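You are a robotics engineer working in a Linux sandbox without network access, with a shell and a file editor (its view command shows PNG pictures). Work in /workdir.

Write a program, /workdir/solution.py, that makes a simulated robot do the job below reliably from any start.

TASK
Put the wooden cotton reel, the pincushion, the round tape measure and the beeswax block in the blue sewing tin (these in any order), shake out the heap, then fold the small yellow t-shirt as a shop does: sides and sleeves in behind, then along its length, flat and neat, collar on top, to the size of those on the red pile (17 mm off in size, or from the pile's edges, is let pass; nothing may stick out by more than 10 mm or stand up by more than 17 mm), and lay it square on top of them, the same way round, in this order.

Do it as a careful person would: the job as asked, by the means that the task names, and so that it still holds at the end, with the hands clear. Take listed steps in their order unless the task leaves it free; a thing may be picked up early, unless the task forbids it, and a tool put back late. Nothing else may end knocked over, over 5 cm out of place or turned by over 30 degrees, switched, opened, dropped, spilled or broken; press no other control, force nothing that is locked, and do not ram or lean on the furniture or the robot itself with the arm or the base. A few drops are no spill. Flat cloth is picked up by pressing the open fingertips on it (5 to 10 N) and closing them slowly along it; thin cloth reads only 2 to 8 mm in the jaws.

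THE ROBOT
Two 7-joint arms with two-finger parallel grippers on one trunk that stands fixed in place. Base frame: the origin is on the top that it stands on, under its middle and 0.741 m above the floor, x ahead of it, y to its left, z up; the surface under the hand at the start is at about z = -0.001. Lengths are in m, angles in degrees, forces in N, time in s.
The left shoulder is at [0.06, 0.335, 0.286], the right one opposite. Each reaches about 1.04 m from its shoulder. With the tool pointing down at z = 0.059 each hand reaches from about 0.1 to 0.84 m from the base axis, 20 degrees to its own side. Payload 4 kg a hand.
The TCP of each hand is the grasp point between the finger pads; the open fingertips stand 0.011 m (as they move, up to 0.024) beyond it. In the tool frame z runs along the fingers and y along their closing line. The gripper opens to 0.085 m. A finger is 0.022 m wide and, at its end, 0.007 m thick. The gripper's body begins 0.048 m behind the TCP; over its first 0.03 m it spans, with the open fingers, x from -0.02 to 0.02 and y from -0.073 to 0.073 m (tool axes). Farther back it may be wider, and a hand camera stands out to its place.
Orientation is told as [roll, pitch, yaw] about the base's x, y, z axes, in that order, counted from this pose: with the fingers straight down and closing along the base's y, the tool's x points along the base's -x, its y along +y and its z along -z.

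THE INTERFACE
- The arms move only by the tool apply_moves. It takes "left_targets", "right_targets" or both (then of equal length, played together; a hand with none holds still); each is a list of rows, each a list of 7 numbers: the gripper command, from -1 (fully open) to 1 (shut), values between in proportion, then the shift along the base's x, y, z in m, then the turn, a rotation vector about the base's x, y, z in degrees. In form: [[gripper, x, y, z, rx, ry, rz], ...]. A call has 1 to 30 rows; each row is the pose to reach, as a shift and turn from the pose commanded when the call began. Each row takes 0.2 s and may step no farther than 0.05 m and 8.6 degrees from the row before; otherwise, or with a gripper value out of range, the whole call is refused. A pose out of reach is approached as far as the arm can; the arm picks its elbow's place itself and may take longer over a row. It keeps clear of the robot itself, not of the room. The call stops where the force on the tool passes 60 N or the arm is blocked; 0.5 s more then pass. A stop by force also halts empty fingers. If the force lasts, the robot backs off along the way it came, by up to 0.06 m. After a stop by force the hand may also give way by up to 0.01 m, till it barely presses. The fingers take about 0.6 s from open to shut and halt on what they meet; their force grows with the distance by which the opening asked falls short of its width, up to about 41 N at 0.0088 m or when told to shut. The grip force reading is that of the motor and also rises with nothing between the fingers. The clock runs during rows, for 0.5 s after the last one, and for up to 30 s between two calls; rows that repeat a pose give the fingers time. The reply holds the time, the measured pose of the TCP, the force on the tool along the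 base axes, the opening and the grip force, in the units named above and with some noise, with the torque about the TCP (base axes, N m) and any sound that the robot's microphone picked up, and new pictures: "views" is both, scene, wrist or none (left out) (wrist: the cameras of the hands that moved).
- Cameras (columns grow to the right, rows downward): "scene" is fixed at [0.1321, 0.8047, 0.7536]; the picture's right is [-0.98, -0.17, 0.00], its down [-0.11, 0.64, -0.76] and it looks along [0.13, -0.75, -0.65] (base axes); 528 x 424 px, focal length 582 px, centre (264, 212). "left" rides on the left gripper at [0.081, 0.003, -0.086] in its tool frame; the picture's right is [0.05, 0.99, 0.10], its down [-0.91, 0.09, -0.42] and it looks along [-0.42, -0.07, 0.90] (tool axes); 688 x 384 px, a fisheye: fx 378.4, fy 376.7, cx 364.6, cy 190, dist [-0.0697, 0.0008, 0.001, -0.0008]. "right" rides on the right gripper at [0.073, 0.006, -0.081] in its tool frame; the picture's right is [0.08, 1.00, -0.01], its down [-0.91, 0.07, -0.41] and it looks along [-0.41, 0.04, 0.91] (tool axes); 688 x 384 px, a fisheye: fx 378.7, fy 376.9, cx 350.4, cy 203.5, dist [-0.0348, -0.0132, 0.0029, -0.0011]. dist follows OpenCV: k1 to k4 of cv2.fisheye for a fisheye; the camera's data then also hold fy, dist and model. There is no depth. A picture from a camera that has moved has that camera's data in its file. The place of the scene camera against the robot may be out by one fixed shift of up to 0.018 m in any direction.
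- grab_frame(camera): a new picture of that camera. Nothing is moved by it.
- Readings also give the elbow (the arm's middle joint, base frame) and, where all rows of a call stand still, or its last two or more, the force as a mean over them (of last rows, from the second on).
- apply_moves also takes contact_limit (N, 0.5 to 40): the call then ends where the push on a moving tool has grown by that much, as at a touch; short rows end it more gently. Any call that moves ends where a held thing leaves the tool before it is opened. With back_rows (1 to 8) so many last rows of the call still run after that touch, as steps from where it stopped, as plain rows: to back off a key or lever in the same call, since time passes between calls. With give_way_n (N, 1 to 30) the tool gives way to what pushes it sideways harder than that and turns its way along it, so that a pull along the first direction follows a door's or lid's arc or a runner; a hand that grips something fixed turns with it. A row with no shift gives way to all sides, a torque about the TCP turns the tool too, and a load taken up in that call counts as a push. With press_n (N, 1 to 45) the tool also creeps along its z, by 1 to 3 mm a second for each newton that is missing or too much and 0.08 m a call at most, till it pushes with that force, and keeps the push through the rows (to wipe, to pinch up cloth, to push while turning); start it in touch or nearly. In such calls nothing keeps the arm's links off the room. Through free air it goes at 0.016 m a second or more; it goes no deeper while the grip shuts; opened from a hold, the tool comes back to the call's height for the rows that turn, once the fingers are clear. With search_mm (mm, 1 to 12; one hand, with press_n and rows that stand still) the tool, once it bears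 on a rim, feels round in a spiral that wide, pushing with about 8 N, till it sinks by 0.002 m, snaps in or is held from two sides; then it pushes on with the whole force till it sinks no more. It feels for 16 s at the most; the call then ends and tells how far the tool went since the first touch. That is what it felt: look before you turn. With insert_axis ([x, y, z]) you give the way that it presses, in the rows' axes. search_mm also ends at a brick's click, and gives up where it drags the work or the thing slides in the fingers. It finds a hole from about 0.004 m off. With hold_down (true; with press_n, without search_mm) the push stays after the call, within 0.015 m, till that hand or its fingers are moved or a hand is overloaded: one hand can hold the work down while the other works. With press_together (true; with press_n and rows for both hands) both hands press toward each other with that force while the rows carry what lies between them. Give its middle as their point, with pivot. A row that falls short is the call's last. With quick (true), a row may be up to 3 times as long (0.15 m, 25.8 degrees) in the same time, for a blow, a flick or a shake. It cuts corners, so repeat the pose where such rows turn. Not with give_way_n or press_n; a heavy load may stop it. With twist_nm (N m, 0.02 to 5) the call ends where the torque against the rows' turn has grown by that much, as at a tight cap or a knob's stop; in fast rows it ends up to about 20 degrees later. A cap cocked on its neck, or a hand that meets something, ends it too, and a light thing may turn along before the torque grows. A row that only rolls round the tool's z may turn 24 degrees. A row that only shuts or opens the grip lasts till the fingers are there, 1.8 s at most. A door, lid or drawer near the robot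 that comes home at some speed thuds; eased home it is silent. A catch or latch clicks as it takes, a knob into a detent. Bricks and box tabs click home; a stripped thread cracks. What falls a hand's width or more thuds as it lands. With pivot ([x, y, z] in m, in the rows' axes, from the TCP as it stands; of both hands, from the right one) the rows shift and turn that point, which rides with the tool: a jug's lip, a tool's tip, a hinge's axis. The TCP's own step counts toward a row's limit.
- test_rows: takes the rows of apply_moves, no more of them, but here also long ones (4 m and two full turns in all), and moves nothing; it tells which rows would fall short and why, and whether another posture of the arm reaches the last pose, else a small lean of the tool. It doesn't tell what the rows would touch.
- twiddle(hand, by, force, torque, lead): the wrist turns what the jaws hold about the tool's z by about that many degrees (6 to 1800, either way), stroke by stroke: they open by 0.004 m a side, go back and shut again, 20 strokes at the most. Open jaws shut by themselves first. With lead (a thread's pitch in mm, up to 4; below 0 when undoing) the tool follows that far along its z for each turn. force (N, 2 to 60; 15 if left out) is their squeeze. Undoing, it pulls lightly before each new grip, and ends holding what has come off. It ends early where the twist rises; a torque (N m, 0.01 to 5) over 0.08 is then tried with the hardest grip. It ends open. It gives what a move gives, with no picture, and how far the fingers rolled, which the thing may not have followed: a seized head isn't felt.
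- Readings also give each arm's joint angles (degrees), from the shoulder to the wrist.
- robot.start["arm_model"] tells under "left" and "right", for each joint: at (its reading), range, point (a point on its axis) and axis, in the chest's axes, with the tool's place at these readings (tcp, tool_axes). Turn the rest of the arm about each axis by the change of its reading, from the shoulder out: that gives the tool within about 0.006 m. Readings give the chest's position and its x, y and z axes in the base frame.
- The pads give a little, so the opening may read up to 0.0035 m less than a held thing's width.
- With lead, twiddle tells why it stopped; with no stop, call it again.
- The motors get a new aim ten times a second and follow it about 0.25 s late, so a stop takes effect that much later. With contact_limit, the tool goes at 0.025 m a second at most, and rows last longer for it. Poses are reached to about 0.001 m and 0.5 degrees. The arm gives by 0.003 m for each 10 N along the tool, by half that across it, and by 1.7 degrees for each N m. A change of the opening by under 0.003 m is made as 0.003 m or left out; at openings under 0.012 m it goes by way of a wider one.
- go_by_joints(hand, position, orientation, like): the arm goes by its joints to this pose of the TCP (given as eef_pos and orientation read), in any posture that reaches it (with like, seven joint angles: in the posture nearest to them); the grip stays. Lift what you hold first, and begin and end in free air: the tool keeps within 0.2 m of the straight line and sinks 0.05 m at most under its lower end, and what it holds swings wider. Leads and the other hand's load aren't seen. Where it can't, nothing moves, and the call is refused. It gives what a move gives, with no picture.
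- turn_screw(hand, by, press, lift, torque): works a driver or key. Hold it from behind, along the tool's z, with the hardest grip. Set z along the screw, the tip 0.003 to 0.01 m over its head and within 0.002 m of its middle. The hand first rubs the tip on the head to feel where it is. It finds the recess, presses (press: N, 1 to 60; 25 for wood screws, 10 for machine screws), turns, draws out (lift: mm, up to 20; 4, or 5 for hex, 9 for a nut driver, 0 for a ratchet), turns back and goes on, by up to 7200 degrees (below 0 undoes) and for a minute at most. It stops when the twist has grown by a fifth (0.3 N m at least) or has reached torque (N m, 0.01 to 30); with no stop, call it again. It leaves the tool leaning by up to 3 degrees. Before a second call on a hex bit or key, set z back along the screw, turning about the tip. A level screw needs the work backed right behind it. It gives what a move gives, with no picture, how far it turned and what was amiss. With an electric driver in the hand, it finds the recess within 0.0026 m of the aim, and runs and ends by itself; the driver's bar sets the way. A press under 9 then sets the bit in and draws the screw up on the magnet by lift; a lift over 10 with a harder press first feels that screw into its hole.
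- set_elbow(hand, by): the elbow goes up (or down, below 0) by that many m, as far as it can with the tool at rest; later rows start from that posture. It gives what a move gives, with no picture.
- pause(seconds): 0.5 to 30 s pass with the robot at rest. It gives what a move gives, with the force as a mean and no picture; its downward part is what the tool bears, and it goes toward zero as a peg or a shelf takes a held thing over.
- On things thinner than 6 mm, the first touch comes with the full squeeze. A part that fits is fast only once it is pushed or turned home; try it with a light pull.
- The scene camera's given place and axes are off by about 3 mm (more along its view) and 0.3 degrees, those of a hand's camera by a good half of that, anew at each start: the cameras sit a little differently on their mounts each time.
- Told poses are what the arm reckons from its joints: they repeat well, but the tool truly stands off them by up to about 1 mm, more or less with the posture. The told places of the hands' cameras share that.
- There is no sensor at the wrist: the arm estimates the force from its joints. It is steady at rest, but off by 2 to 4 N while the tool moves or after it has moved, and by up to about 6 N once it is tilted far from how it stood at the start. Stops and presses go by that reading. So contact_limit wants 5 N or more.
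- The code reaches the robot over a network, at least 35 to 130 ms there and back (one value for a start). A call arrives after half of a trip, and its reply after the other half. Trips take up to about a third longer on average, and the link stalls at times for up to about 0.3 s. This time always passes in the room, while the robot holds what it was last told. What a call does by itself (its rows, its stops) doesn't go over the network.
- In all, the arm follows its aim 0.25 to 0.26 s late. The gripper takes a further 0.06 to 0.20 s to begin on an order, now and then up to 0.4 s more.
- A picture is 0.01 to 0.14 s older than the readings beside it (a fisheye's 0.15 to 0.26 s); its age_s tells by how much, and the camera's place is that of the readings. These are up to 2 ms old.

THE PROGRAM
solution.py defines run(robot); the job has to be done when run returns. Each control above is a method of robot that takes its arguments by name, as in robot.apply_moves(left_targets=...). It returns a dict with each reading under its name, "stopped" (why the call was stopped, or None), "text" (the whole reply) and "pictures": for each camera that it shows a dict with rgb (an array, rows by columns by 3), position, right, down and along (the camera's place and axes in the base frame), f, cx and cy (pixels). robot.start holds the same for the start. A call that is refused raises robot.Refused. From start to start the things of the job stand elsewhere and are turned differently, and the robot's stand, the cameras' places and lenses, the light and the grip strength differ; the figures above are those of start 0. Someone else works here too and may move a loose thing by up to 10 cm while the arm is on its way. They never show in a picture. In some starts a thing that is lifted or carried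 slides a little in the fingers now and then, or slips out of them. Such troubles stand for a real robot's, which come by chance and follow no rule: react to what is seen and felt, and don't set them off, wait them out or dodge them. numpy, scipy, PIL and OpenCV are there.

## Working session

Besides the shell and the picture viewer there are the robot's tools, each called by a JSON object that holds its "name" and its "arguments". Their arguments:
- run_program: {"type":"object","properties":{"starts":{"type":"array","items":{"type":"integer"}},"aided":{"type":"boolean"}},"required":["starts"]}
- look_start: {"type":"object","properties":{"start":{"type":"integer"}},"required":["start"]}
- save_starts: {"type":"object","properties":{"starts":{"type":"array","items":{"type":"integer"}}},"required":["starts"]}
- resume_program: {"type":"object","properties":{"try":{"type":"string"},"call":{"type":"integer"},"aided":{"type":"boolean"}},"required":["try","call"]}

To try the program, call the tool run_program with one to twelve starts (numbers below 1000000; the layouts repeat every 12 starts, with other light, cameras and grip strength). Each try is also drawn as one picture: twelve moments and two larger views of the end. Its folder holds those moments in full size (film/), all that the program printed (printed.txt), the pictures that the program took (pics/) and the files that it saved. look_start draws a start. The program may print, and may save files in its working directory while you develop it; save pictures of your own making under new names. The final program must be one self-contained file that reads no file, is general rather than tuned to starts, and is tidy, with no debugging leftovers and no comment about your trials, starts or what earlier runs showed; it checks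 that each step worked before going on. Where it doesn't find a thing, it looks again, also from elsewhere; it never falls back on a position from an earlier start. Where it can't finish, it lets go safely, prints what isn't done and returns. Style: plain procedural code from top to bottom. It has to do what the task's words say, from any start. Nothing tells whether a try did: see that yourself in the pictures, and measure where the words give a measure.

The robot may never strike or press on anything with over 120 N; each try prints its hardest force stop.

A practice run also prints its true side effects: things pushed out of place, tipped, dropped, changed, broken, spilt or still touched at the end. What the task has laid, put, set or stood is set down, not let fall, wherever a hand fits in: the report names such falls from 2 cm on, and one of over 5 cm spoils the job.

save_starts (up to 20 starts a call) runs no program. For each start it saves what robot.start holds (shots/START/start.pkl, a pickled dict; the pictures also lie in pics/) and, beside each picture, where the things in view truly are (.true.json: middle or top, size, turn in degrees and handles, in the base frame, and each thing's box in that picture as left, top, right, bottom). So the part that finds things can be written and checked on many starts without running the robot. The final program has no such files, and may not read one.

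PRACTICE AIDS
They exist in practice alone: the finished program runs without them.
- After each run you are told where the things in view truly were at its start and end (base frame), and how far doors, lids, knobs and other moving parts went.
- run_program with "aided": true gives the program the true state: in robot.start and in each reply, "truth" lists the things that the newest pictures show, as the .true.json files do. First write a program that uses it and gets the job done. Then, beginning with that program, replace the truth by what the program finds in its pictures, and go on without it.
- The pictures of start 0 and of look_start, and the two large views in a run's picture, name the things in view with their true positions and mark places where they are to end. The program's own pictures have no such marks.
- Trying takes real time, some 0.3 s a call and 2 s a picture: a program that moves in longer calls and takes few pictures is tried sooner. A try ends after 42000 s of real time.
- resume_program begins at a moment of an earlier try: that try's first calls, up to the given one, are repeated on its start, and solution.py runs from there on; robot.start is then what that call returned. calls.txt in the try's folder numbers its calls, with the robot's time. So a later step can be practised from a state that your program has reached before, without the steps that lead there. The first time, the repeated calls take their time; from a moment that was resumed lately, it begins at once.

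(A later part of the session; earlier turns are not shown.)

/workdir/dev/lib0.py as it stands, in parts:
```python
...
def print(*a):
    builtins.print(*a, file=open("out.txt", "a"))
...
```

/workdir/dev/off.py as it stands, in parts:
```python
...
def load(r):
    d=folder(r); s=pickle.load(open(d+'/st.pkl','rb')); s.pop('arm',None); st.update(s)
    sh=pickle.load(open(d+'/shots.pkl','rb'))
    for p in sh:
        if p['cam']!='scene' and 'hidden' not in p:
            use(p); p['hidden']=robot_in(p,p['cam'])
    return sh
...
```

```bash
cd /workdir && cat dev/e_cloth.py
```

```text
# ---------------------------------------------------------------- handling cloth

SIDE = {'left': 1, 'right': -1}
DIAGONAL = 0.455                    # from a held sleeve to the held far corner of the hem
SHIRT_LENGTH, SHIRT_WIDTH = 0.405, 0.32


def see_cloth(frame, points, height=0.004, **options):
    """The outline of the yellow cloth in a frame, from new pictures of these points."""
    st['pictures'] = view(points, **options)
    yellow, _ = from_above(st['pictures'], yellowness, frame, 0.4, height)
    outline = outline_of(cv2.morphologyEx((yellow > 0.22).astype(np.uint8), cv2.MORPH_OPEN, disc(3)))
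    if outline is None or area(outline) < 0.002:
        raise Failed('the yellow shirt is not to be seen')
    return outline


def walk(outline, index, distance):
    """The place on an outline that lies this far on from one of its points, and the way out there."""
    smooth = ndimage.gaussian_filter1d(np.roll(outline, -index, 0), 3, axis=0, mode='wrap')
    run = np.cumsum(length(np.diff(smooth, axis=0, prepend=smooth[:1])))
    k = np.abs(run - distance % run[-1]).argmin()
    along = unit(smooth[(k + 10) % len(smooth)] - smooth[k - 10])
    return smooth[k], np.array([along[1], -along[0]])


def plan_pinch(spots, then={}, gap=0.04, sweep=1.0):
    """A plan to pinch up cloth at spots (place, bearing of the outer finger) and go on by the waypoints `then`.

    With a sweep of 1 the inner finger stays at the place while the outer one comes to it.
    """
    paths, shifts = {}, {}
    for hand, (place, out) in spots.items():
        shifts[hand], axes = sweep * gap / 2 * heading(out), tool(out + 90)
        middle = place + shifts[hand]
        middle[2] += level(patch(np.r_[middle[:2], out], (-gap / 2 - 0.008, -0.012), (gap / 2 + 0.008, 0.012)))
        paths[hand] = [(middle + up * UP, axes, slack) for up, slack in ((0.13, 46), (0.05, -35), (0, -35))] + then.get(hand, [])
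    gaps, st['gap'] = st['gap'], dict(st['gap'], **dict.fromkeys(spots, gap))
    best, st['gap'] = plan_either_way(paths), gaps
    return dict(best, gap=gap, shifts=shifts)


def pinch(best):
    """Pinch as planned, a little farther in where the jaws stay empty, and give the waypoints that are to follow."""
    begin(best)
    empty = best['path']
    for deeper in (0, 0.4, 0.8):
        inward = {hand: -deeper * best['shifts'][hand] for hand in empty}
        move({hand: [(path[1][0] + inward[hand], path[1][1], best['gap']), (path[2][0] + inward[hand] + 0.008 * UP, path[2][1])]
              for hand, path in empty.items()})
        parts = np.r_[0, 0, 0, np.linspace(0, 1, 7)]
        rows = {hand + '_targets': [[grip_value(best['gap'] * (1 - part)), *(-part * best['shifts'][hand]), 0, 0, 0] for part in parts]
                for hand in empty}
        command('apply_moves', **rows, press_n=8)
        st['gap'].update(dict.fromkeys(empty, 0.0))
        empty = {hand: path for hand, path in empty.items() if jaw(hand) < 0.0008}
        if not empty:
            return {hand: path[3:] for hand, path in best['path'].items()}
        move({hand: [(pose(hand)[0] + 0.012 * UP,), (None, None, 0.025)] for hand in empty})
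    raise Failed('the fingers find no cloth')


def kept(moved):
    if not moved:
        raise Failed('the cloth left a hand')


def let_go(hands, gap=0.035):
    move({hand: [(None, None, gap)] for hand in hands})
    carry({hand: [(pose(hand)[0] + 0.12 * UP, upright(hand), 46)] for hand in hands})


def abreast(width, stations, axes, sides=SIDE):
    """Waypoints for both hands side by side over the folding place: (forward, height, lean allowed) each."""
    return {hand: [(out_of(st['place'], (x, sides[hand] * width / 2), height), axes[hand], slack) for x, height, slack in stations]
            for hand in HANDS}


def shake():
    here = {hand: pose(hand)[0] for hand in HANDS}
    swing = 0.035 * heading(st['place'][2])
    kept(move({hand: [(p + f * swing,) for f in (1, 1, -1, -1, 1, 1, 0)] for hand, p in here.items()}, pace=0.1, rest=3, quick=True))


def take_tail(hand):
    """Let the shirt hang from a hand, lay its lowest part on the table and take its tip with the other hand."""
    place, side, axes = st['place'], SIDE[hand], upright(hand)
    path = [(pose(hand)[0] + 0.1 * UP, axes, 46), (out_of(place, (-0.07, -0.1 * side), 0.57), axes, 86)]
    path += [(out_of(place, (-0.08, -0.12 * side), 0.52), axes, 86), (out_of(place, (0.06, 0.24 * side), 0.24), axes, 60)]
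    make_way(OTHER[hand], arm_balls(hand, plan({hand: path}, True)['q'][hand]).reshape(-1, 4))
    kept(carry({hand: path[:2]}, rest=2))
    kept(carry({hand: path[2:]}))
    frame = np.r_[path[3][0][:2], bearing(path[2][0] - path[3][0])]
    frame[:2] = out_of(frame, (0.3, 0))[:2]
    outline = see_cloth(frame, patch(frame, (-0.06, -0.13), (0.14, 0.13)), heights=(0.33, 0.42), most=2)
    held = np.array([-0.3, 0])
    tip = outline[length(outline - held).argmax()]
    near = outline[length(outline - tip) < 0.05]
    spot = tip + 0.03 * unit(near.mean(0) - tip)
    pinch(plan_pinch({OTHER[hand]: (out_of(frame, spot), frame[2] + bearing(tip - spot) + 90)}, gap=0.05, sweep=0))


def lay_across(end=-0.13):
    """Stretch the shirt between the hands, shake it, lay it down and give its outline."""
    axes = {hand: upright(hand) for hand in HANDS}
    kept(carry({hand: [(pose(hand)[0] + 0.06 * UP, axes[hand], 46)] + path for hand, path in abreast(DIAGONAL, [(0.0, 0.37, 60)], axes).items()}))
    shake()
    kept(carry(abreast(DIAGONAL - 0.01, [(end + 0.28, 0.31, 60), (end + 0.28, 0.27, 60), (end, 0.02, 35)], axes)))
    let_go(HANDS)
    return see_cloth(st['place'], patch(st['place'], (end + 0.01, -0.2), (end + 0.31, 0.2)), 0.008, most=2)


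def lay_by_shoulders(outline, side, wide, deep):
    """Take the shoulders of a shirt that lies across with its held sleeve on this side, and lay it open."""
    place = st['place']
    cuff = (outline @ [0.8, -0.6 * side]).argmax()
    spots = {}
    for hand in HANDS:
        point, out = walk(outline, cuff, side * (0.29 + SIDE[hand] * side * (0.072 + wide)))
        spots[hand] = (out_of(place, point - deep * out), place[2] + bearing(out))
    axes = {hand: tool(place[2] + 90) for hand in HANDS}
    then = abreast(0.12 + 1.8 * wide, [(0.03, 0.15, 60), (-0.1, 0.42, 60), *[(-0.23, 0.41, 60)] * 3, (-0.22, 0.36, 60), (-0.12, 0.3, 60),
                                       (0.15, 0.06, 46), (0.165, 0.008, 35)], axes)
    kept(move(pinch(plan_pinch(spots, then))))
    let_go(HANDS)
    return see_cloth(place, patch(place, (-0.21, -0.22), (0.22, 0.22)))


def edge(outline, xs, side):
    """How far an outline reaches to one side at these places along it."""
    level = np.abs(outline[:, 0] - np.asarray(xs)[..., None]) < 1.5 * CELL
    return side * np.where(level, side * outline[:, 1], -1).max(-1)


def lined_up(frame, outline):
    """A frame along the shirt's middle with its origin half a shirt from the hem, and the outline in it."""
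    for _ in range(3):
        hem = np.median(edge(outline[:, ::-1], np.linspace(-0.06, 0.06, 7), -1))
        xs = hem + np.linspace(0.06, 0.18, 7)
        slope, offset = np.polyfit(xs, (edge(outline, xs, 1) + edge(outline, xs, -1)) / 2, 1)
        shift = np.array([hem + 0.2, offset + slope * (hem + 0.2), np.degrees(np.arctan(slope))])
        frame, outline = np.r_[out_of(frame, shift[:2])[:2], frame[2] + shift[2]], into(shift, outline)
    return frame, outline


def arc(start, out, reach, short, end=0.014, lean=35):
    """Waypoints that turn held cloth over a line `reach` inward of it, ending `short` of its mirror image."""
    line, path = start - reach * heading(out), []
    for angle in range(30, 181, 30):
        part = angle / 180
        across, up, _ = (reach - short * part) * heading(angle)
        path.append((line + across * heading(out) + (0.003 + 0.85 * up + end * part) * UP,
                     tool(out + 90, lean * max(0, 1.5 * part - 0.5), out), 35))
    away = path[-1][0] - 0.025 * heading(out)
    return path + [(away + up * UP, *path[-1][1:]) for up in (0.02, 0.1)]


def turn_over(grips, out, short, end, gap=0.04):
    """Pinch cloth at two grips (place, distance from the fold) and fold it over."""
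    choices = []
    for order in (grips, grips[::-1]):
        then = {hand: arc(place, out, reach, short, end + level(patch(np.r_[place[:2], out], (-2 * reach - 0.03, -0.02), (-2 * reach + 0.03, 0.02)))) for hand, (place, reach) in zip(HANDS, order)}
        spots = {hand: (place, out) for hand, (place, _) in zip(HANDS, order)}
        choices.append(plan_pinch(spots, then, gap))
    then = pinch(cheapest(choices))
    kept(move({hand: path[:-2] for hand, path in then.items()}, pace=0.03))
    move({hand: [(None, None, 0.025)] + path[-2:] for hand, path in then.items()}, pace=0.02)


def fold_side(frame, outline, side, line, deep):
    sleeve = np.arange(0.03, 0.13, 0.004)
    xs = np.array([-0.16, sleeve[(ndimage.uniform_filter1d(side * edge(outline, sleeve, side), 7) + 0.15 * sleeve).argmax()]])
    ys = edge(outline, xs, side) - side * deep
    turn_over([(out_of(frame, (x, y)), side * (y - line)) for x, y in zip(xs, ys)], frame[2] + 90 * side, 0.004, 0.012)
    return see_cloth(frame, patch(frame, (-0.21, -0.15), (0.21, 0.15)), 0.008)


def fold_length(frame, outline, deep, gap):
    ys = np.array([-0.07, 0.07]) + (edge(outline, 0.1, 1) + edge(outline, 0.1, -1)) / 2
    xs = edge(outline[:, ::-1], ys, 1) - deep
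    line = outline[:, 0].max() - 0.229 - 0.007
    turn_over([(out_of(frame, (x, y), 0.003), x - line) for x, y in zip(xs, ys)], frame[2], 0.004, 0.015, gap)
    return see_cloth(frame, patch(frame, (-0.28, -0.12), (0, 0.12)), 0.015, heights=(0.33, 0.42))


def packet_of(frame, outline):
    """The frame of a folded shirt (x toward the collar, as about in the given frame) and the outline in it."""
    for _ in range(3):
        middle = (outline.min(0) + outline.max(0)) / 2
        xs, ys = middle[0] + np.linspace(-0.085, 0.05, 12), middle[1] + np.linspace(-0.07, 0.07, 12)
        left, right, fold = edge(outline, xs, 1), edge(outline, xs, -1), edge(outline[:, ::-1], ys, -1)
        slope = (np.polyfit(xs, left, 1)[0] + np.polyfit(xs, right, 1)[0] - np.polyfit(ys, fold, 1)[0]) / 3
        shift = np.array([(np.median(fold) + outline[:, 0].max()) / 2, np.median(left + right) / 2, np.degrees(np.arctan(slope))])
        frame, outline = np.r_[out_of(frame, shift[:2])[:2], frame[2] + shift[2]], into(shift, outline)
    return frame, outline
```

```bash
cd /workdir && cat dev/z_dev.py dev/z_exp.py dev/e.py; echo ------; cat dev/old/e018.py
```

```text
# ======== development harness
import builtins, pickle, time, traceback
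np.set_printoptions(precision=3, suppress=True, linewidth=200)
DEV = dict(n=0, shots=[], log=[], t0=time.time(), cpu=time.process_time())
def log(*a):
    with open('out.txt', 'a') as f: builtins.print(*a, file=f)
def keep():
    DEV.setdefault('states', {})[DEV['n']] = pickle.dumps({k: v for k, v in st.items() if k not in ('robot', 'now', 'arm')})
def command(name, **arguments):
    t = time.time(); t0 = st['now']['t']; cpu = time.process_time() - DEV['cpu']
    r = st['now'] = getattr(st['robot'], name)(**arguments)
    DEV['n'] += 1; DEV['cpu'] = time.process_time()
    hands = [h for h in HANDS if h + '_targets' in arguments or arguments.get('hand') == h]
    s = f"[{DEV['n']}] {name[:5]} {time.time()-t:.0f}s t {r['t']} +{r['t']-t0:.1f}" + (f' cpu {cpu:.1f}' if cpu > 0.5 else '')
    for h in hands: s += f" | {h[0]} {pose(h)[0]} lean {np.degrees(np.arccos(min(1,-pose(h)[1][2,2]))):.0f} gap {r[h+'_finger_gap']} F {r[h+'_ft_force']} q {[round(x) for x in r[h+'_joint angles']]}"
    log(s)
    for l in r['text'].split('\n'):
        if l and not l.startswith(('t:', 'left_', 'right_', 'chest', 'left joints allow', 'right joints allow', 'truth', 'hardest', 'stops so')): log('    !!', l[:200])
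    return r
def snap(*cams, tag=''):
    for c in cams:
        r = st['robot'].grab_frame(camera=c)
        DEV['n'] += 1
        DEV['shots'].append(dict(r['pictures'][c], cam=c, tag=tag, call=DEV['n'], truth=r.get('truth'), gap=dict(st['gap']), reading={k: v for k, v in st['now'].items() if k not in ('pictures', 'text', 'truth')}))
        tr = [x for x in r.get('truth') or [] if 'yellow' in x['name']]
        if tr: DEV['shirt'] = tr[0]
        log(f"[{DEV['n']}] snap#{len(DEV['shots'])-1} {c} {tag}", *[f"top {x['top_z']} open {x['lies_open']} own {x['own_corners']} neck {x['neck']}" for x in tr[:1] if c == cams[-1]])
    return DEV['shots'][-1]
def look(hand):
    p = snap(hand); p['hidden'] = robot_in(p, hand); return p
_view = view
def view(points, **options):
    ps = _view(points, **options)
    for p in ps: p.update(group=DEV['n'], mid=points.mean(0), level=max(0.008, points[0, 2] - st['table_z']))
    return ps
def dev_finish():
    pickle.dump(DEV['shots'], open('shots.pkl', 'wb'))
    pickle.dump({k: v for k, v in st.items() if k not in ('robot', 'now')}, open('st.pkl', 'wb'))
    log('real total', round(time.time() - DEV['t0']))
def run(robot):
    st.update(robot=robot, now=robot.start, boxes={})
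    st['gap'] = {h: (0.0 if jaw(h) < 0.02 else jaw(h)) for h in HANDS}
    read_arms(robot.start if 'arm_model' in robot.start else ARM0)
    read_cameras(robot.start if robot.start['t'] == 0 else {'pictures': {h: snap(h) for h in HANDS}})
    try: main()
    except Exception: log(traceback.format_exc())
    finally: dev_finish()
def layout(i, zt):
    global A
    st.update(table=np.array(LAY[i][0]), table_z=zt); A = st['table'][2] - 90
    st['boxes'] = {k: (np.array(f), s) for k, (f, s) in LAY[i][1].items() if k not in ('mending board', 'blue sewing tin')}
    st['board'] = np.array(LAY[i][1]['mending board'][0]); st['tin'] = np.array(LAY[i][1]['blue sewing tin'][0]) + [0, 0, 90]
def T(u, v, h=0): return out_of(st['table'], (u, v), h)
def go(hand, p, axes, slack=0):
    begin(plan({hand: [(p, axes, slack)]}, True))
def own(i):
    s = DEV['shirt']; return np.array((s['own_corners'] + [s['neck']])[i])
def true_things(frame=None):
    st.setdefault('things', {})
    for p in view(patch(st['board'], (-0.15, -0.1), (0.15, 0.1), 0.02) if frame is None else patch(frame, (-0.1, -0.1), (0.1, 0.1), 0.02), heights=(0.33, 0.42), most=1):
        for t in p['truth']:
            for name in SIZES:
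                if name in t['name']: st['things'][name] = np.r_[t['centre'][:2], t['yaw']]
            if t['name'] == 'blue sewing tin': st['tin'] = np.r_[t['centre'][:2], t['yaw'] + 90]
            if t['name'] == 'mending board': st['board'] = np.r_[t['centre'][:2], t['yaw']]
def observe(target, balls):
    eyes = np.array([T(u, v, h) for u in np.arange(0.3, 0.8, 0.05) for v in np.arange(0.2, 0.8, 0.05) for h in (0.15, 0.22, 0.3)])
    d = target - eyes
    axes = np.array([tool(bearing(x), np.degrees(np.arccos(-unit(x)[2])) + 12, bearing(x)) for x in d])
    q, there = postures('right', eyes, axes, 0)
    cost = strain('right', q, there, balls) + 20 * np.abs(length(d) - 0.3) + BARRED * (ball_gap(arm_balls('right', q)[:, 6:], balls) < 0.04)
    cost += np.abs(q - joints('right')).max(1) / 40
    for i in np.argsort(cost)[:12]:
        if go_to_posture('right', q[i]): log('cost observer', cost[i], into(st['table'], eyes[i])); break
def measure(pile, hand='left'):
    camera, middle = st['camera'][hand], at(pile, 0.06)
    for k, y in enumerate((-0.05, 0.05)):
        eye = out_of(pile, (0.03, y), 0.38)
        axes = np.array([tool(pile[2] + f) for f in (90, 270)])
        swing = np.cross(axes @ rays(camera, [camera['cx'], 0.68 * camera['cy']]), unit(middle - eye))
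        axes = turn(unit(swing) * np.degrees(np.arcsin(length(swing)))[:, None]) @ axes
        q, there = postures(hand, eye - axes @ camera['position'], axes, 0)
        cost = strain(hand, q, there, arm_balls(OTHER[hand], joints(OTHER[hand]))[:5]) + np.abs(q - joints(hand)).max(1) / 60
        begin({'cost': cost.min(), 'q': {hand: q[[cost.argmin()]]}})
        p = look(hand); p.update(group=-1 - k, mid=at(pile), level=0.06)
def drag(packet, back, deep, lift):
    pile, top = st['pile'], 0.042
    start, first = out_of(packet, (back + deep, 0), 0.004), packet[2] + 180
    p0 = into(pile, start)
    way = [(p0[0] - 0.02, p0[1] - 0.005, 0.09), (p0[0] - 0.07, p0[1] - 0.015, lift), (0.24, -0.24, lift), (0.25, -0.12, lift), (0.23, 0.0, lift), (0.19, 0.04, lift), (0.14, 0.02, lift), (0.09, 0, lift), (0.02, 0, lift - 0.01), (-0.05, 0, top + 0.06), (-0.085, 0, top + 0.025), (-0.115 + deep, 0, top + 0.008)]
    tail, path = start - 0.16 * heading(first), []
    for k, (x, y, h) in enumerate(way):
        p = out_of(pile, (x, y), h); d = bearing(p - tail); tail = p - 0.085 * heading(d) if k else tail
        if k >= 7: d = pile[2] + 180
        path.append((p, tool(d + 90, {9: 20, 10: 45, 11: 55}.get(k, 0), d + 180), 25))
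    away = path[-1][0] - 0.04 * path[-1][1][:, 2]
    path += [(away, *path[-1][1:]), (away + 0.08 * UP, *path[-1][1:])]
    best = plan_pinch({'left': (start, first)}, {'left': path}, deep + 0.02); log('cost', best['cost'], len(best['path']['left']))
    begin(best); observe(out_of(pile, (0.12, 0), 0.04), arm_balls('left', best['q']['left']).reshape(-1, 4))
    then = pinch(best)['left']
    for part in (then[:-11], then[-11:-7], then[-7:-6], then[-6:-5], then[-5:-2]):
        kept(move({'left': part}, pace=0.025)); snap('right'); look('left')
    move({'left': [(None, None, 0.025)] + then[-2:]}, pace=0.02)
def main():
    layout(8, -0.0052); st['pile'] = np.array([0.273, 0.348, -25]); st['place'] = st['pile']
    st['boxes']['tin'] = (np.array([0.68, 0.309, 166]), (0.17, 0.14, 0.046))
    move({'right': [(pose('right')[0] + [0, -0.05, 0.0],)]})
    drag(np.array([0.308, -0.007, 168.2]), -0.113, 0.02, 0.16)
    measure(st['pile'])
------
def main():
    n, zt = which(); layout(8, zt)
    back, wide, end, deep2, low, deep3 = {8: (-0.11, 0.085, 1, 0.03, 0, 0.03), 20: (-0.17, 0.085, 1, 0.025, 1, 0.03), 32: (-0.11, 0.085, -1, 0.03, 0, 0.03), 44: (-0.11, 0.085, 1, 0.03, 1, 0.045),
        56: (-0.17, 0.085, -1, 0.04, 0, 0.045), 68: (-0.11, 0.10, 1, 0.04, 0, 0.045), 80: (-0.17, 0.10, 1, 0.03, 0, 0.022), 92: (-0.11, 0.07, 1, 0.03, 1, 0.022)}[n]
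    for name in SIZES:
        true_things(); put_in_tin(name)
    true_things(); home = st['tin']
    park = np.r_[T(0.98, 0.13)[:2], home[2] + wrap(A - home[2], 180)]
    move_tin(park); true_things(park); log('tin', st['tin'], park); st['tin'] = park
    st['boxes']['tin'] = (st['tin'], (0.17, 0.14, 0.046))
    st['place'] = np.r_[T(into(st['table'], st['board'])[0], 0.29)[:2], A]; st['pile'] = np.array([0.273, 0.348, -25])
    pinch(plan_pinch({'left': (at([0.283, 0.022]), 180)}, sweep=0))
    take_tail('left')
    o = lay_across(back)
    o = lay_by_shoulders(o, 1, wide, 0.028)
    frame, o = lined_up(st['place'], o); log('frame', frame)
    o = fold_side(frame, o, -1, -0.0945, 0.024)
    o = fold_side(frame, o, 1, np.median(edge(o, np.linspace(-0.15, 0.12, 9), -1)) + 0.189, 0.024)
    o = (fold_length if end > 0 else fold_hem)(frame, o, deep2, 0.05)
    lay_on_pile(frame, o, end, deep3, deep3 + 0.02, low)
if 'DRY' in globals():
    FAKE = [np.array([[-50, 50], [-50, -50], [60, 0]]),
        np.array([[46, -184], [142, -230], [130, 160], [164, 178], [172, 222], [156, 240], [64, 210], [-14, 176], [-62, 138], [-102, 106], [-104, -40], [-98, -116], [-36, -106]]) * [-1, 1]]
    for a, b in ((200, 200), (95, 200), (95, 95), (95, 95)): FAKE.append(np.clip([[-200, -160], [20, -160], [40, -200], [140, -170], [200, -60], [200, 60], [140, 170], [40, 200], [20, 160], [-200, 160]], [-300, -a], [300, b]))
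    FAKE[-1] = np.array([[-260, -95], [-30, -95], [-30, 95], [-260, 95]]); FAKE.append(FAKE[-1])
    def see_cloth(frame, points, height=0, **options):
        if len(FAKE) == 2 and which()[0] in (32, 56): FAKE[0] = FAKE[0] + [230, 0]
        log('views', len(view(points, **options))); return outline_of(filled(FAKE.pop(0) / 1000, 0.4))
```

```bash
cd /workdir && cat dev/off.py dev/res.py dev/fake.py dev/mk.py dev/tab.py; cat runs/024_start68/out.txt | cut -c1-220 | tail -40
```

```text
"""offline access to the solution's functions"""
import sys,pickle,glob,os,json
from PIL import Image
for _f in ('a_motion','b_vision','c_room','d_things','e_cloth'):
    if os.path.exists(f'/workdir/dev/{_f}.py'): exec(compile(open(f'/workdir/dev/{_f}.py').read(),f'/workdir/dev/{_f}.py','exec'))
np.set_printoptions(precision=3,suppress=True,linewidth=200)
_s=pickle.load(open('/workdir/shots/0/start.pkl','rb')); read_arms(_s)
def folder(r): return sorted(glob.glob('/workdir/runs/'+r.replace('.','_start')) or glob.glob(f'/workdir/runs/{r}*'))[-1]
def load(r):
    d=folder(r); s=pickle.load(open(d+'/st.pkl','rb')); s.pop('arm',None); st.update(s)
    sh=pickle.load(open(d+'/shots.pkl','rb'))
    for p in sh:
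        if p['cam']!='scene' and 'hidden' not in p:
            use(p); p['hidden']=robot_in(p,p['cam'])
    return sh
def use(p):
    st['now']=p['reading']; st['gap']=p.get('gap') or {h:jaw(h) for h in HANDS}
def tiles(ims,cols=None,names=None):
    ims=[np.ascontiguousarray(i if i.ndim==3 else np.dstack([i]*3)).astype(np.uint8) for i in ims]
    for i,n in zip(ims,names or []): cv2.putText(i,str(n),(3,14),0,0.45,(255,255,255),1)
    cols=cols or min(len(ims),max(1,1600//ims[0].shape[1]))
    while len(ims)%cols: ims.append(0*ims[0])
    Image.fromarray(np.vstack([np.hstack(ims[k:k+cols]) for k in range(0,len(ims),cols)])).save('/workdir/pics/a.png')
def rgb_map(ps,frame,reach,h):
    return np.dstack([from_above(ps,lambda p:p['rgb'][...,i],frame,reach,h)[0] for i in range(3)]).astype(np.uint8)
"""res.py RUN...: observer pictures, top view with the pile's edges, and stereo height map"""
exec(open('/workdir/dev/off.py').read())
ims=[];names=[]
for r in sys.argv[1:]:
    sh=load(r); pile=st['pile'].copy(); N=320
    ms=[p for p in sh if (p.get('group') or 0)<0]
    for p in [p for p in sh if p['cam']=='right' and 'group' not in p][-4:-1]+[p for p in sh if p['cam']=='left' and 'group' not in p][1:][-5:]:
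        ims.append(cv2.resize(p['rgb'][:330,185:515] if p['cam']=='right' else np.pad(p['rgb'],((152,152),(0,0),(0,0))),(N+1,N+1))); names.append(r)
    tr=[t for p in ms for t in p['truth'] or []]
    red=max([t for t in tr if 'red' in t['name']],key=lambda t:t['centre'][2],default=None)
    if red: pile=np.r_[red['centre'][:2],red['yaw']+90]
    CELL=0.001; hs=np.arange(0.036,0.11,0.002); cost=[]; rgbs=[]
    for h in hs:
        m=[rgb_map([p],pile,0.16,h).astype(np.float32) for p in ms]; rgbs.append((m[0]+m[1])/2)
        g=[np.log(x+20) for x in m]; g=[cv2.GaussianBlur(x,(0,0),0.8)-cv2.GaussianBlur(x,(0,0),5) for x in g]
        B=lambda x:cv2.GaussianBlur(x.sum(2),(0,0),5)
        cost.append(B(g[0]*g[1])/np.sqrt(B(g[0]**2)*B(g[1]**2)+1e-12))
    k=ndimage.gaussian_filter(np.array(cost),(0.5,2,2)).argmax(0); H=hs[k]-0.042
    im=np.ascontiguousarray(np.take_along_axis(np.array(rgbs),k[None,...,None],0)[0].astype(np.uint8))
    y=yellowness({'rgb':im})>0.22
    hm=cv2.applyColorMap(np.clip(H/0.05*255,0,255).astype(np.uint8),cv2.COLORMAP_JET)[...,::-1]*y[...,None]; hm=np.ascontiguousarray(hm)
    for a in (im,hm): cv2.rectangle(a,(160-94,160-114),(160+94,160+114),(255,255,255),1)
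    o=outline_of(y); CELL=0.002
    t=[t for t in tr if 'yellow' in t['name']][0]
    print(r,'extent',o.min(0),o.max(0),'H med/90/max',np.percentile(H[cv2.erode(y.astype(np.uint8),disc(8))>0],[50,90,99.7]),'true top',round(t['top_z']-st['table_z']-0.042,3),'pile',pile)
    ims+= [im[::-1,::-1],hm[::-1,::-1]]; names+=['','']
tiles(ims,5,names)
for p in sh[2:]:
    t=[t for t in p['truth'] if 'yellow' in t['name']]
    if p['cam']=='left' and t and 'group' not in p:
        use(p); t=t[0]; h=into(st['pile'],pose('left')[0]); n=into(st['pile'],t['neck']); c=into(st['pile'],t['own_corners'])
        print(h,round(pose('left')[0][2]-st['table_z'],3),'neck',n,bearing(n-h).round(1),'hem',wrap(bearing(c[0]-c[1])-90).round(1))
"""kinematic dry run: fake.py start [run folder with shots.pkl for the truth]"""
import sys,pickle,os,json,numpy as np
from scipy.spatial.transform import Rotation
G={'DRY':True}
exec(compile(open('/workdir/solution.py').read(),'/workdir/solution.py','exec'),G)
class Robot:
    class Refused(Exception): pass
    def __init__(s,n,reading=None,truth=None):
        s.start=pickle.load(open(f'/workdir/shots/{n}/start.pkl','rb'))
        if reading: s.start.update(reading)
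        s.r=dict(s.start); s.truth=truth or json.load(open(f'/workdir/shots/{n}/pics/000_scene.true.json'))['things']
    def out(s,h,q,dt=0):
        p,R,_,_=G['kinematics'](h,q); p=p-G['TIP']*R[:,2]; s.r=dict(s.r); s.r.update({h+'_eef_pos':p.round(4).tolist(),h+'_orientation':Rotation.from_matrix(R@G['tool'](180).T).as_euler('xyz',degrees=True).tolist(),h+'_joint angles':list(q),'text':'','t':round(s.r['t']+dt,1)}); return s.r
    def go_by_joints(s,hand,position,orientation,like): return s.out(hand,np.array(like),4)
    def apply_moves(s,**kw):
        for h in G['HANDS']:
            if h+'_targets' in kw:
                q=np.array(s.r[h+'_joint angles']); p,R,_,_=G['kinematics'](h,q); p=p-G['TIP']*R[:,2]; n=len(kw[h+'_targets']); assert n<=30
                last=np.zeros(7); k=3 if kw.get('quick') else 1
                for row in kw[h+'_targets']:
                    assert np.linalg.norm(np.array(row[1:4])-last[1:4])<=0.05*k; last=np.array(row)
                    A=Rotation.from_rotvec(row[4:],degrees=True).as_matrix()@R; q=G['settle'](h,q,p+row[1:4]+G['TIP']*A[:,2],A)[0]
                s.out(h,q); s.r[h+'_finger_gap']=round(max(0.003,(1-row[0])/2*0.085),4)
        s.r['t']=round(s.r['t']+0.2*n+0.7,1)
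        return s.r
    def pause(s,seconds): return s.r
    def grab_frame(s,camera): return dict(pictures=s.start['pictures'],truth=s.truth)
if __name__=='__main__':
    reading=truth=None
    if len(sys.argv)>2:
        sh=pickle.load(open(f'/workdir/runs/{sys.argv[2]}/shots.pkl','rb'))[int(sys.argv[3])]; reading,truth=sh['reading'],sh['truth']
    os.makedirs('/tmp/dry',exist_ok=True); os.chdir('/tmp/dry'); open('out.txt','w').close()
    G['DRY']=True
    G['run'](Robot(int(sys.argv[1]),reading,truth)); print(open('out.txt').read().splitlines()[-2][:150])
import sys,pickle,glob,json,numpy as np,os
keys={}
if os.path.exists('dev/keys.pkl'): keys=pickle.load(open('dev/keys.pkl','rb'))
for f in glob.glob('shots/*/start.pkl'):
    n=int(f.split('/')[1])
    if n in [v[0] for v in keys.values()]: continue
    s=pickle.load(open(f,'rb'))
    zt=[t['foot_top_z'][0] for c in ('scene','left','right') for t in json.load(open(f'shots/{n}/pics/000_{c}.true.json'))['things'] if t['name']=='mending board'][0]
    keys[tuple(s['left_eef_pos'][:2])]=(n,zt)
pickle.dump(keys,open('dev/keys.pkl','wb'))
L=pickle.load(open('dev/layouts.pkl','rb'))
lay={i:([float(x) for x in B]+[float(a+90)],{k:(t['centre'][:2]+[t['yaw']],t['size'][:2]+[t['foot_top_z'][1]-T['mending board']['foot_top_z'][0]]) for k,t in T.items() if k in('mending board','blue sewing tin','dark willow basket','wicker basket','folded red t-shirt')}) for i,(a,B,u,v,T) in L.items()}
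src=''.join(open(f).read() for f in sys.argv[1:])
src+=f"\nKEYS={keys!r}\nLAY={lay!r}\ndef which():\n    p=np.array(st['robot'].start['left_eef_pos'][:2]); return KEYS[min(KEYS,key=lambda k:np.abs(p-k).sum())]\n"
s=pickle.load(open('shots/0/start.pkl','rb'))
src+=f"ARM0={ {k:s[k] for k in ('arm_model','chest position')}!r}\n"
open('solution.py','w').write(src); compile(src,'s','exec')
import sys; sys.path.insert(0,'dev')
from geo import *
import pickle,json,glob
np.set_printoptions(precision=3,suppress=True)
def green(rgb):
    hsv=cv2.cvtColor(cv2.GaussianBlur(rgb,(0,0),1.0),cv2.COLOR_RGB2HSV)
    r,g,b=[cv2.GaussianBlur(rgb[...,i].astype(np.float32),(0,0),1.0) for i in range(3)]
    m=((g>1.13*r)&(g>1.08*b)&(g>40)).astype(np.uint8)
    m=cv2.morphologyEx(m,cv2.MORPH_OPEN,np.ones((5,5),np.uint8))
    n,l,st,_=cv2.connectedComponentsWithStats(m)
    return np.isin(l,[i for i in range(1,n) if st[i,4]>3000])
def table(s,zt):
    P=[]
    for c in ('left','right'):
        cam=s['pictures'][c]; m=green(cam['rgb'])
        cs,_=cv2.findContours(m.astype(np.uint8),cv2.RETR_EXTERNAL,cv2.CHAIN_APPROX_NONE)
        for k in cs:
            k=k[:,0]; k=k[(k[:,0]>3)&(k[:,0]<684)&(k[:,1]>3)&(k[:,1]<380)]
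            P.append(onplane(cam,k,zt)[:,:2])
    P=np.vstack(P); best=None
    for a in np.radians(np.arange(-70,70,0.25)):
        d=P@[np.cos(a),np.sin(a)]; top=np.percentile(d,98); k=np.abs(d-top)<0.006
        if best is None or k.sum()>best[0]: best=(k.sum(),a,np.median(d[k]))
    _,a,d=best; v=-np.array([np.cos(a),np.sin(a)]); u=np.array([-np.sin(a),np.cos(a)])
    return np.degrees(a), -v*(d+0.008)+u*(np.percentile(P@u,0.5)-0.008),u,v
if __name__=='__main__':
  out={}
  for i in range(12):
    s=pickle.load(open(f'shots/{i}/start.pkl','rb')); T={}
    for j in glob.glob('shots/*'):
        if int(j[6:])%12==i:
            for c in ['scene','left','right']:
                for t in json.load(open(f'{j}/pics/000_{c}.true.json'))['things']:
                    if t['name'] not in T or j==f'shots/{i}': T[t['name']]=t
    a,B,u,v=table(s,T['mending board']['foot_top_z'][0])
    f=lambda p:np.array([(np.array(p[:2])-B)@u,(np.array(p[:2])-B)@v]).round(2)
    print(i,round(a,1),'R',f([.06,-.33]),'post',f([0,0]),'L',f([.06,.33]),*[f"{k.split()[0]} {f(T[k]['centre'])} {T[k].get('yaw',a)-a:.0f}" for k in ['mending board','dark willow basket','wicker basket','folded red t-shirt','small yellow t-shirt'] if k in T])
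    out[i]=(a,B,u,v,T)
  pickle.dump(out,open('dev/layouts.pkl','wb'))
[2] snap#1 right  top 0.042 open 0.28 own [[0.228, -0.029, 0.004], [0.258, 0.037, 0.003], [0.295, 0.045, 0.006], [0.314, 0.023, 0.018]] neck [0.206, 0.008, -0.004]
[3] apply 1s t 309.4 +1.2 | r [ 0.207 -0.107  0.115] lean 0 gap 0.0251 F [0.7, 0.2, -0.7] q [66, 10, 11, 133, -3, 37, -154]
cost 76.63719157107913 21
[4] go_by 1s t 311.2 +1.8 | r [ 0.107 -0.064  0.165] lean 0 gap 0.0251 F [-0.7, -0.6, -0.3] q [78, 5, -2, 127, 0, 49, -150]
[5] go_by 6s t 321.0 +9.8 | l [ 0.419 -0.03   0.14 ] lean 0 gap 0.0251 F [-1.1, -0.2, -1.1] q [43, 35, -2, 86, 2, 60, 55]
[6] go_by 7s t 332.0 +11.0 cpu 1.2 | r [0.267 0.173 0.215] lean 55 gap 0.0251 F [-0.2, -0.3, -0.7] q [86, 21, 0, 130, -60, -35, 31]
cost observer 5.600940009642221 [0.75 0.5 ]
[7] go_by 1s t 332.8 +0.8 | l [ 0.419 -0.03   0.14 ] lean 0 gap 0.0251 F [-1.0, -0.1, -0.9] q [43, 34, -2, 86, 2, 60, 55]
[8] apply 3s t 334.0 +1.2 | l [ 0.419 -0.031  0.018] lean 0 gap 0.0405 F [-1.6, -0.2, -1.3] q [44, 45, -1, 93, 1, 42, 56]
[9] apply 23s t 336.6 +2.6 | l [ 0.402 -0.028  0.01 ] lean 1 gap 0.0035 F [-1.0, -2.5, 4.4] q [46, 44, -1, 97, 2, 39, 54]
[10] apply 43s t 341.8 +5.2 | l [0.479 0.253 0.149] lean 0 gap 0.0035 F [-2.0, 0.0, -2.8] q [24, 25, 19, 102, -10, 55, 29]
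[11] snap#2 right  top 0.161 open 0.19 own [[0.469, 0.153, 0.004], [0.419, 0.218, 0.003], [0.432, 0.25, 0.011], [0.441, 0.243, 0.035]] neck [0.421, 0.146, -0.004]
[12] snap#3 left  top 0.161 open 0.18 own [[0.469, 0.153, 0.004], [0.419, 0.218, 0.003], [0.432, 0.25, 0.011], [0.441, 0.243, 0.035]] neck [0.421, 0.146, -0.004]
[13] apply 29s t 345.0 +3.2 | l [0.381 0.307 0.155] lean 0 gap 0.0032 F [0.5, -0.2, -3.7] q [37, 13, 39, 121, -11, 49, -36]
[14] snap#4 right  top 0.166 open 0.17 own [[0.478, 0.247, 0.005], [0.414, 0.257, 0.003], [0.409, 0.288, 0.017], [0.4, 0.278, 0.038]] neck [0.452, 0.203, -0.004]
[15] snap#5 left  top 0.166 open 0.17 own [[0.478, 0.247, 0.005], [0.414, 0.257, 0.003], [0.409, 0.288, 0.017], [0.4, 0.278, 0.038]] neck [0.452, 0.203, -0.004]
[16] apply 17s t 346.5 +1.5 | l [0.355 0.31  0.155] lean 0 gap 0.0032 F [-2.9, -2.0, -1.6] q [41, 10, 43, 125, -9, 48, -57]
[17] snap#6 right  top 0.165 open 0.16 own [[0.466, 0.266, 0.01], [0.414, 0.261, 0.005], [0.402, 0.288, 0.018], [0.39, 0.274, 0.043]] neck [0.454, 0.215, -0.004]
[18] snap#7 left  top 0.165 open 0.16 own [[0.466, 0.266, 0.01], [0.414, 0.261, 0.005], [0.402, 0.288, 0.018], [0.39, 0.274, 0.043]] neck [0.454, 0.215, -0.004]
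[19] apply 14s t 347.9 +1.4 | l [0.291 0.339 0.145] lean 8 gap 0.0032 F [-1.4, -1.9, -0.9] q [32, 8, 45, 130, -12, 52, -44]
[20] snap#8 right  top 0.158 open 0.17 own [[0.428, 0.284, 0.021], [0.396, 0.269, 0.017], [0.383, 0.292, 0.033], [0.359, 0.276, 0.062]] neck [0.441, 0.237, 0.028]
[21] snap#9 left  top 0.158 open 0.17 own [[0.428, 0.284, 0.021], [0.396, 0.27, 0.017], [0.383, 0.292, 0.033], [0.359, 0.276, 0.062]] neck [0.442, 0.237, 0.028]
Traceback (most recent call last):
  File "solution.py", line 924, in run
    try: main()
         ~~~~^^
  File "solution.py", line 987, in main
    drag(np.array([0.308, -0.007, 168.2]), -0.113, 0.02, 0.16)
    ~~~~^^^^^^^^^^^^^^^^^^^^^^^^^^^^^^^^^^^^^^^^^^^^^^^^^^^^^^
  File "solution.py", line 981, in drag
    kept(move({'left': part}, pace=0.025)); snap('right'); look('left')
         ~~~~^^^^^^^^^^^^^^^^^^^^^^^^^^^^
  File "solution.py", line 336, in move
    check_rows(rows)
    ~~~~~~~~~~^^^^^^
  File "solution.py", line 320, in check_rows
    raise Failed('the %s arm does not reach' % hand)
<run_path>.Failed: the left arm does not reach

real total 164
```

```bash
cd /workdir && cat > /tmp/v24.py <<'E'
import pickle, numpy as np, cv2
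s=pickle.load(open('runs/024_start68/shots.pkl','rb'))
print([(p['cam'],p['call']) for p in s])
s=s[2:]
R=[p['rgb'] for p in s if p['cam']=='right']; L=[p['rgb'] for p in s if p['cam']=='left']
rows=[np.hstack([a,b]) for a,b in zip(R,L)]
cv2.imwrite('pics/a.png',np.vstack(rows)[:,:,::-1])
E
python3 /tmp/v24.py
```

```text
[('left', 1), ('right', 2), ('right', 11), ('left', 12), ('right', 14), ('left', 15), ('right', 17), ('left', 18), ('right', 20), ('left', 21)]
```

View /workdir/pics/a.png

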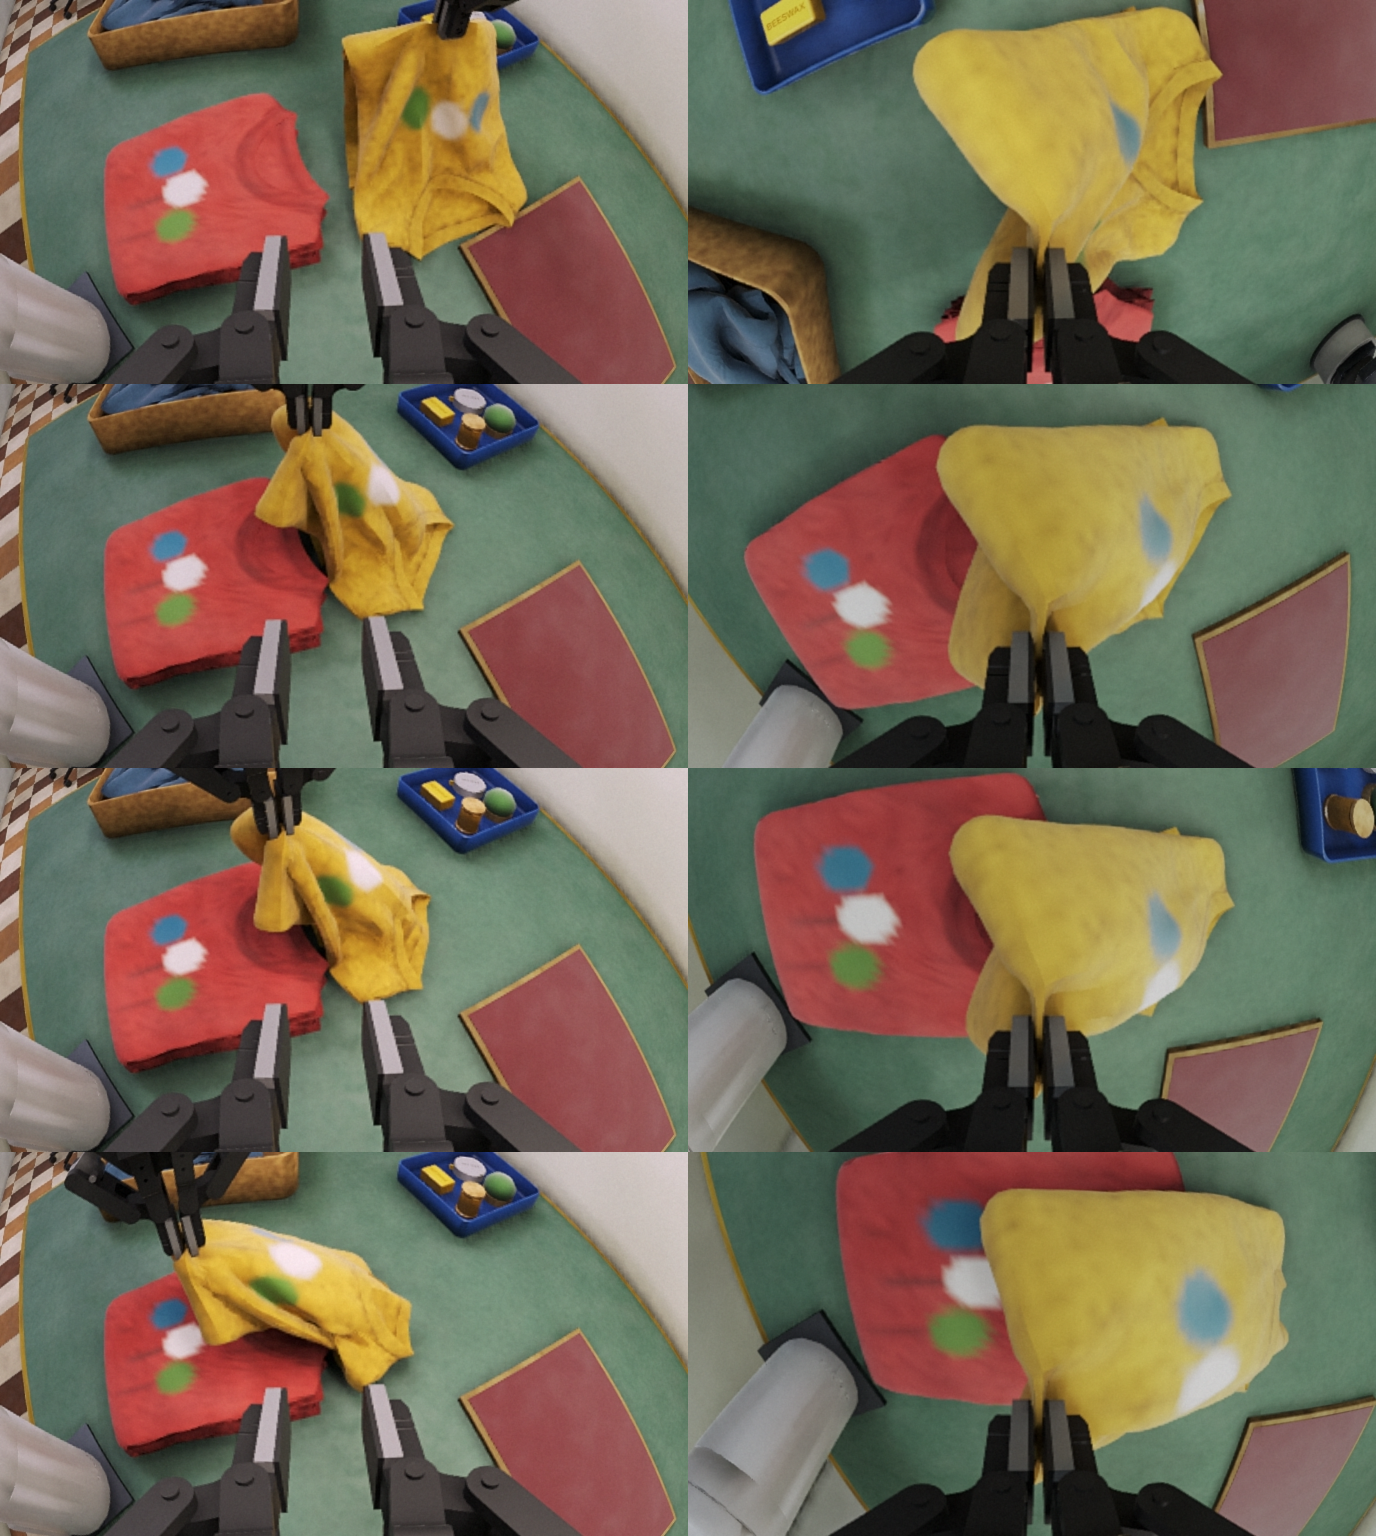

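```bash
cd /workdir && cat dev/old/e022.py; python3 dev/res.py 020 021
```

```text
def observe(target, balls):
    eyes = np.array([T(u, v, h) for u in np.arange(0.3, 0.8, 0.05) for v in np.arange(0.2, 0.8, 0.05) for h in (0.15, 0.22, 0.3)])
    d = target - eyes
    axes = np.array([tool(bearing(x), np.degrees(np.arccos(-unit(x)[2])) + 12, bearing(x)) for x in d])
    q, there = postures('right', eyes, axes, 0)
    cost = strain('right', q, there, balls) + 20 * np.abs(length(d) - 0.3) + BARRED * (ball_gap(arm_balls('right', q)[:, 6:], balls) < 0.04)
    cost += np.abs(q - joints('right')).max(1) / 40
    for i in np.argsort(cost)[:12]:
        if go_to_posture('right', q[i]): log('cost observer', cost[i], into(st['table'], eyes[i])); break
def measure(pile, hand='left'):
    camera, middle = st['camera'][hand], at(pile, 0.06)
    for k, y in enumerate((-0.05, 0.05)):
        eye = out_of(pile, (0.03, y), 0.38)
        axes = np.array([tool(pile[2] + f) for f in (90, 270)])
        swing = np.cross(axes @ rays(camera, [camera['cx'], 0.68 * camera['cy']]), unit(middle - eye))
        axes = turn(unit(swing) * np.degrees(np.arcsin(length(swing)))[:, None]) @ axes
        q, there = postures(hand, eye - axes @ camera['position'], axes, 0)
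        cost = strain(hand, q, there, arm_balls(OTHER[hand], joints(OTHER[hand]))[:5]) + np.abs(q - joints(hand)).max(1) / 60
        begin({'cost': cost.min(), 'q': {hand: q[[cost.argmin()]]}})
        p = look(hand); p.update(group=-1 - k, mid=at(pile), level=0.06)
def transfer(packet, grip, out, gap, hang, low=0, unpinch=0):
    pile, top = st['pile'], 0.042
    start, end, choices = out_of(packet, grip, 0.004), out_of(pile, grip, top), []
    first, last = packet[2] + out, pile[2] + out
    for way in (1, -1):
        swing = wrap(last - first - 180) + 180 * way
        axes = tool(first + 90 + swing)
        high, over = start - 0.4 * hang * heading(first) + (hang + 0.07) * UP, end - (hang + 0.02) * heading(last) + (hang + 0.03) * UP
        path = [(start + 0.3 * hang * UP, tool(first + 90), 35)] + [(high + f * (over - high), tool(first + 90 + swing * f), 46) for f in (0, 0.33, 0.66, 1, 1)]
        path += [(end - back * (hang + 0.02) * heading(last) + (0.012 + up * hang) * UP, axes, slack) for back, up, slack in ((0.95, 0.88, 46), (0.7, 0.68, 46), (0.45, 0.46, 46), (0.2, 0.22, 46), (0, 0, -25))]
        choices.append(plan_pinch({'left': (start, first)}, {'left': path}, gap))
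    best = cheapest(choices); log('cost', best['cost'])
    begin(best); observe(out_of(pile, (0.05, 0), 0.12), arm_balls('left', best['q']['left']).reshape(-1, 4))
    then = pinch(best)['left']
    kept(move({'left': then[:-5]}, pace=0.03))
    snap('right', 'left')
    kept(move({'left': then[-5:]}, pace=0.03))
    snap('right')
    if unpinch:
        command('apply_moves', left_targets=[[grip_value(unpinch * gap * f), *(f * unpinch * gap / 2 * heading(last)), 0, 0, 0] for f in np.r_[0, 0, 0, np.linspace(0, 1, 7)]], press_n=4)
        st['gap']['left'] = unpinch * gap
    let_go(['left'], max(0.025, st['gap']['left']))
    snap('right')
def drag(packet, back, deep, lift):
    pile, top = st['pile'], 0.042
    start, first = out_of(packet, (back + deep, 0), 0.004), packet[2] + 180
    p0 = into(pile, start); log('start in pile frame', p0)
    way = [(p0[0] + 0.03, p0[1] + 0.015, 0.035), (0.33, -0.2, 0.035), (0.37, -0.1, 0.03), (0.37, 0.0, 0.03), (0.33, 0.06, 0.03), (0.26, 0.06, 0.04), (0.2, 0.03, 0.07), (0.15, 0.01, lift), (0.1, 0, lift), (0.04, 0, lift - 0.015), (-0.04, 0, top + 0.025), (-0.115 + deep, 0, top + 0.008)]
    tail, path = start - 0.13 * heading(first), []
    for k, (x, y, h) in enumerate(way):
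        p = out_of(pile, (x, y), h); d = bearing(p - tail); tail = p - 0.13 * heading(d)
        path.append((p, tool(d + 90, {9: 20, 10: 45, 11: 55}.get(k, 0), d + 180), 25))
    log('last heading', wrap(d - pile[2] - 180))
    away = path[-1][0] - 0.04 * path[-1][1][:, 2]
    path += [(away, *path[-1][1:]), (away + 0.08 * UP, *path[-1][1:])]
    best = plan_pinch({'left': (start, first)}, {'left': path}, deep + 0.02); log('cost', best['cost'])
    begin(best); observe(out_of(pile, (0.12, 0), 0.04), arm_balls('left', best['q']['left']).reshape(-1, 4))
    then = pinch(best)['left']
    for part in (then[:-8], then[-8:-6], then[-6:-4], then[-4:-2]):
        kept(move({'left': part}, pace=0.025)); snap('right')
    move({'left': [(None, None, 0.025)] + then[-2:]}, pace=0.02)
def slide(packet, goal, x, push, base):
    start, end = out_of(packet, (x, 0), base + 0.02), out_of(goal, (x, 0), base + 0.02)
    swing = wrap(goal[2] - packet[2]); st['gap']['left'] = WIDEST
    best = plan_either_way({'left': [(start + 0.1 * UP, tool(packet[2]), 25), (start, tool(packet[2]), -25), (end, tool(packet[2] + swing), -25)]}); log('cost', best['cost'])
    begin(best); move({'left': best['path']['left'][:-1]})
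    d = end - start
    command('apply_moves', left_targets=[[-1, 0, 0, 0, 0, 0, 0]] * 8, press_n=push)
    snap('right')
    command('apply_moves', left_targets=[[-1, *(f * d), 0, 0, f * swing] for f in np.linspace(0.1, 1, 10)], press_n=push)
    snap('right')
    move({'left': [(pose('left')[0] + 0.1 * UP,)]}); snap('right', 'right')
def main():
    layout(8, -0.0052); st['pile'] = np.array([0.273, 0.348, -25]); st['place'] = st['pile']
    frame = np.array([0.31, 0.0, A + 180])
    move({'right': [(pose('right')[0] + [0, -0.05, 0.0],)]})
    st['tin'] = np.array([0.68, 0.309, 166]); park = np.r_[T(1.22, 0.12)[:2], 166 + 80]; move_tin(park)
    st['boxes']['tin'] = (park, (0.17, 0.14, 0.046))
    packet = np.array([0.308, -0.007, 168.2])
    drag(packet, -0.113, 0.02, 0.10)
    packet, o = packet_of(st['pile'], see_cloth(st['pile'], patch(st['pile'], (-0.13, -0.14), (0.13, 0.12), 0.05), 0.052, heights=(0.38, 0.45), most=1))
    log('packet', packet, o.min(0), o.max(0))
    observe(out_of(st['pile'], (0, 0), 0.04), np.vstack([arm_balls('left', joints('left')), arm_balls('left', joints('left')) - [0, 0, 0.15, 0]]))
    slide(packet, st['pile'], 0.0, 5, 0.042)
    measure(st['pile'])
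if 'DRY' in globals():
    def see_cloth(frame, points, height=0, **options):
        log('views', len(view(points, **options))); return outline_of(filled(np.array([[-115, -95], [115, -95], [115, 95], [-115, 95]]) / 1000, 0.4))
020 extent [-0.101 -0.108] [0.124 0.09 ] H med/90/max [0.03  0.04  0.064] true top 0.047 pile [  0.273   0.348 -25.   ]
021 extent [-0.12  -0.137] [0.128 0.084] H med/90/max [0.022 0.032 0.062] true top 0.035 pile [  0.27    0.351 -24.   ]
```

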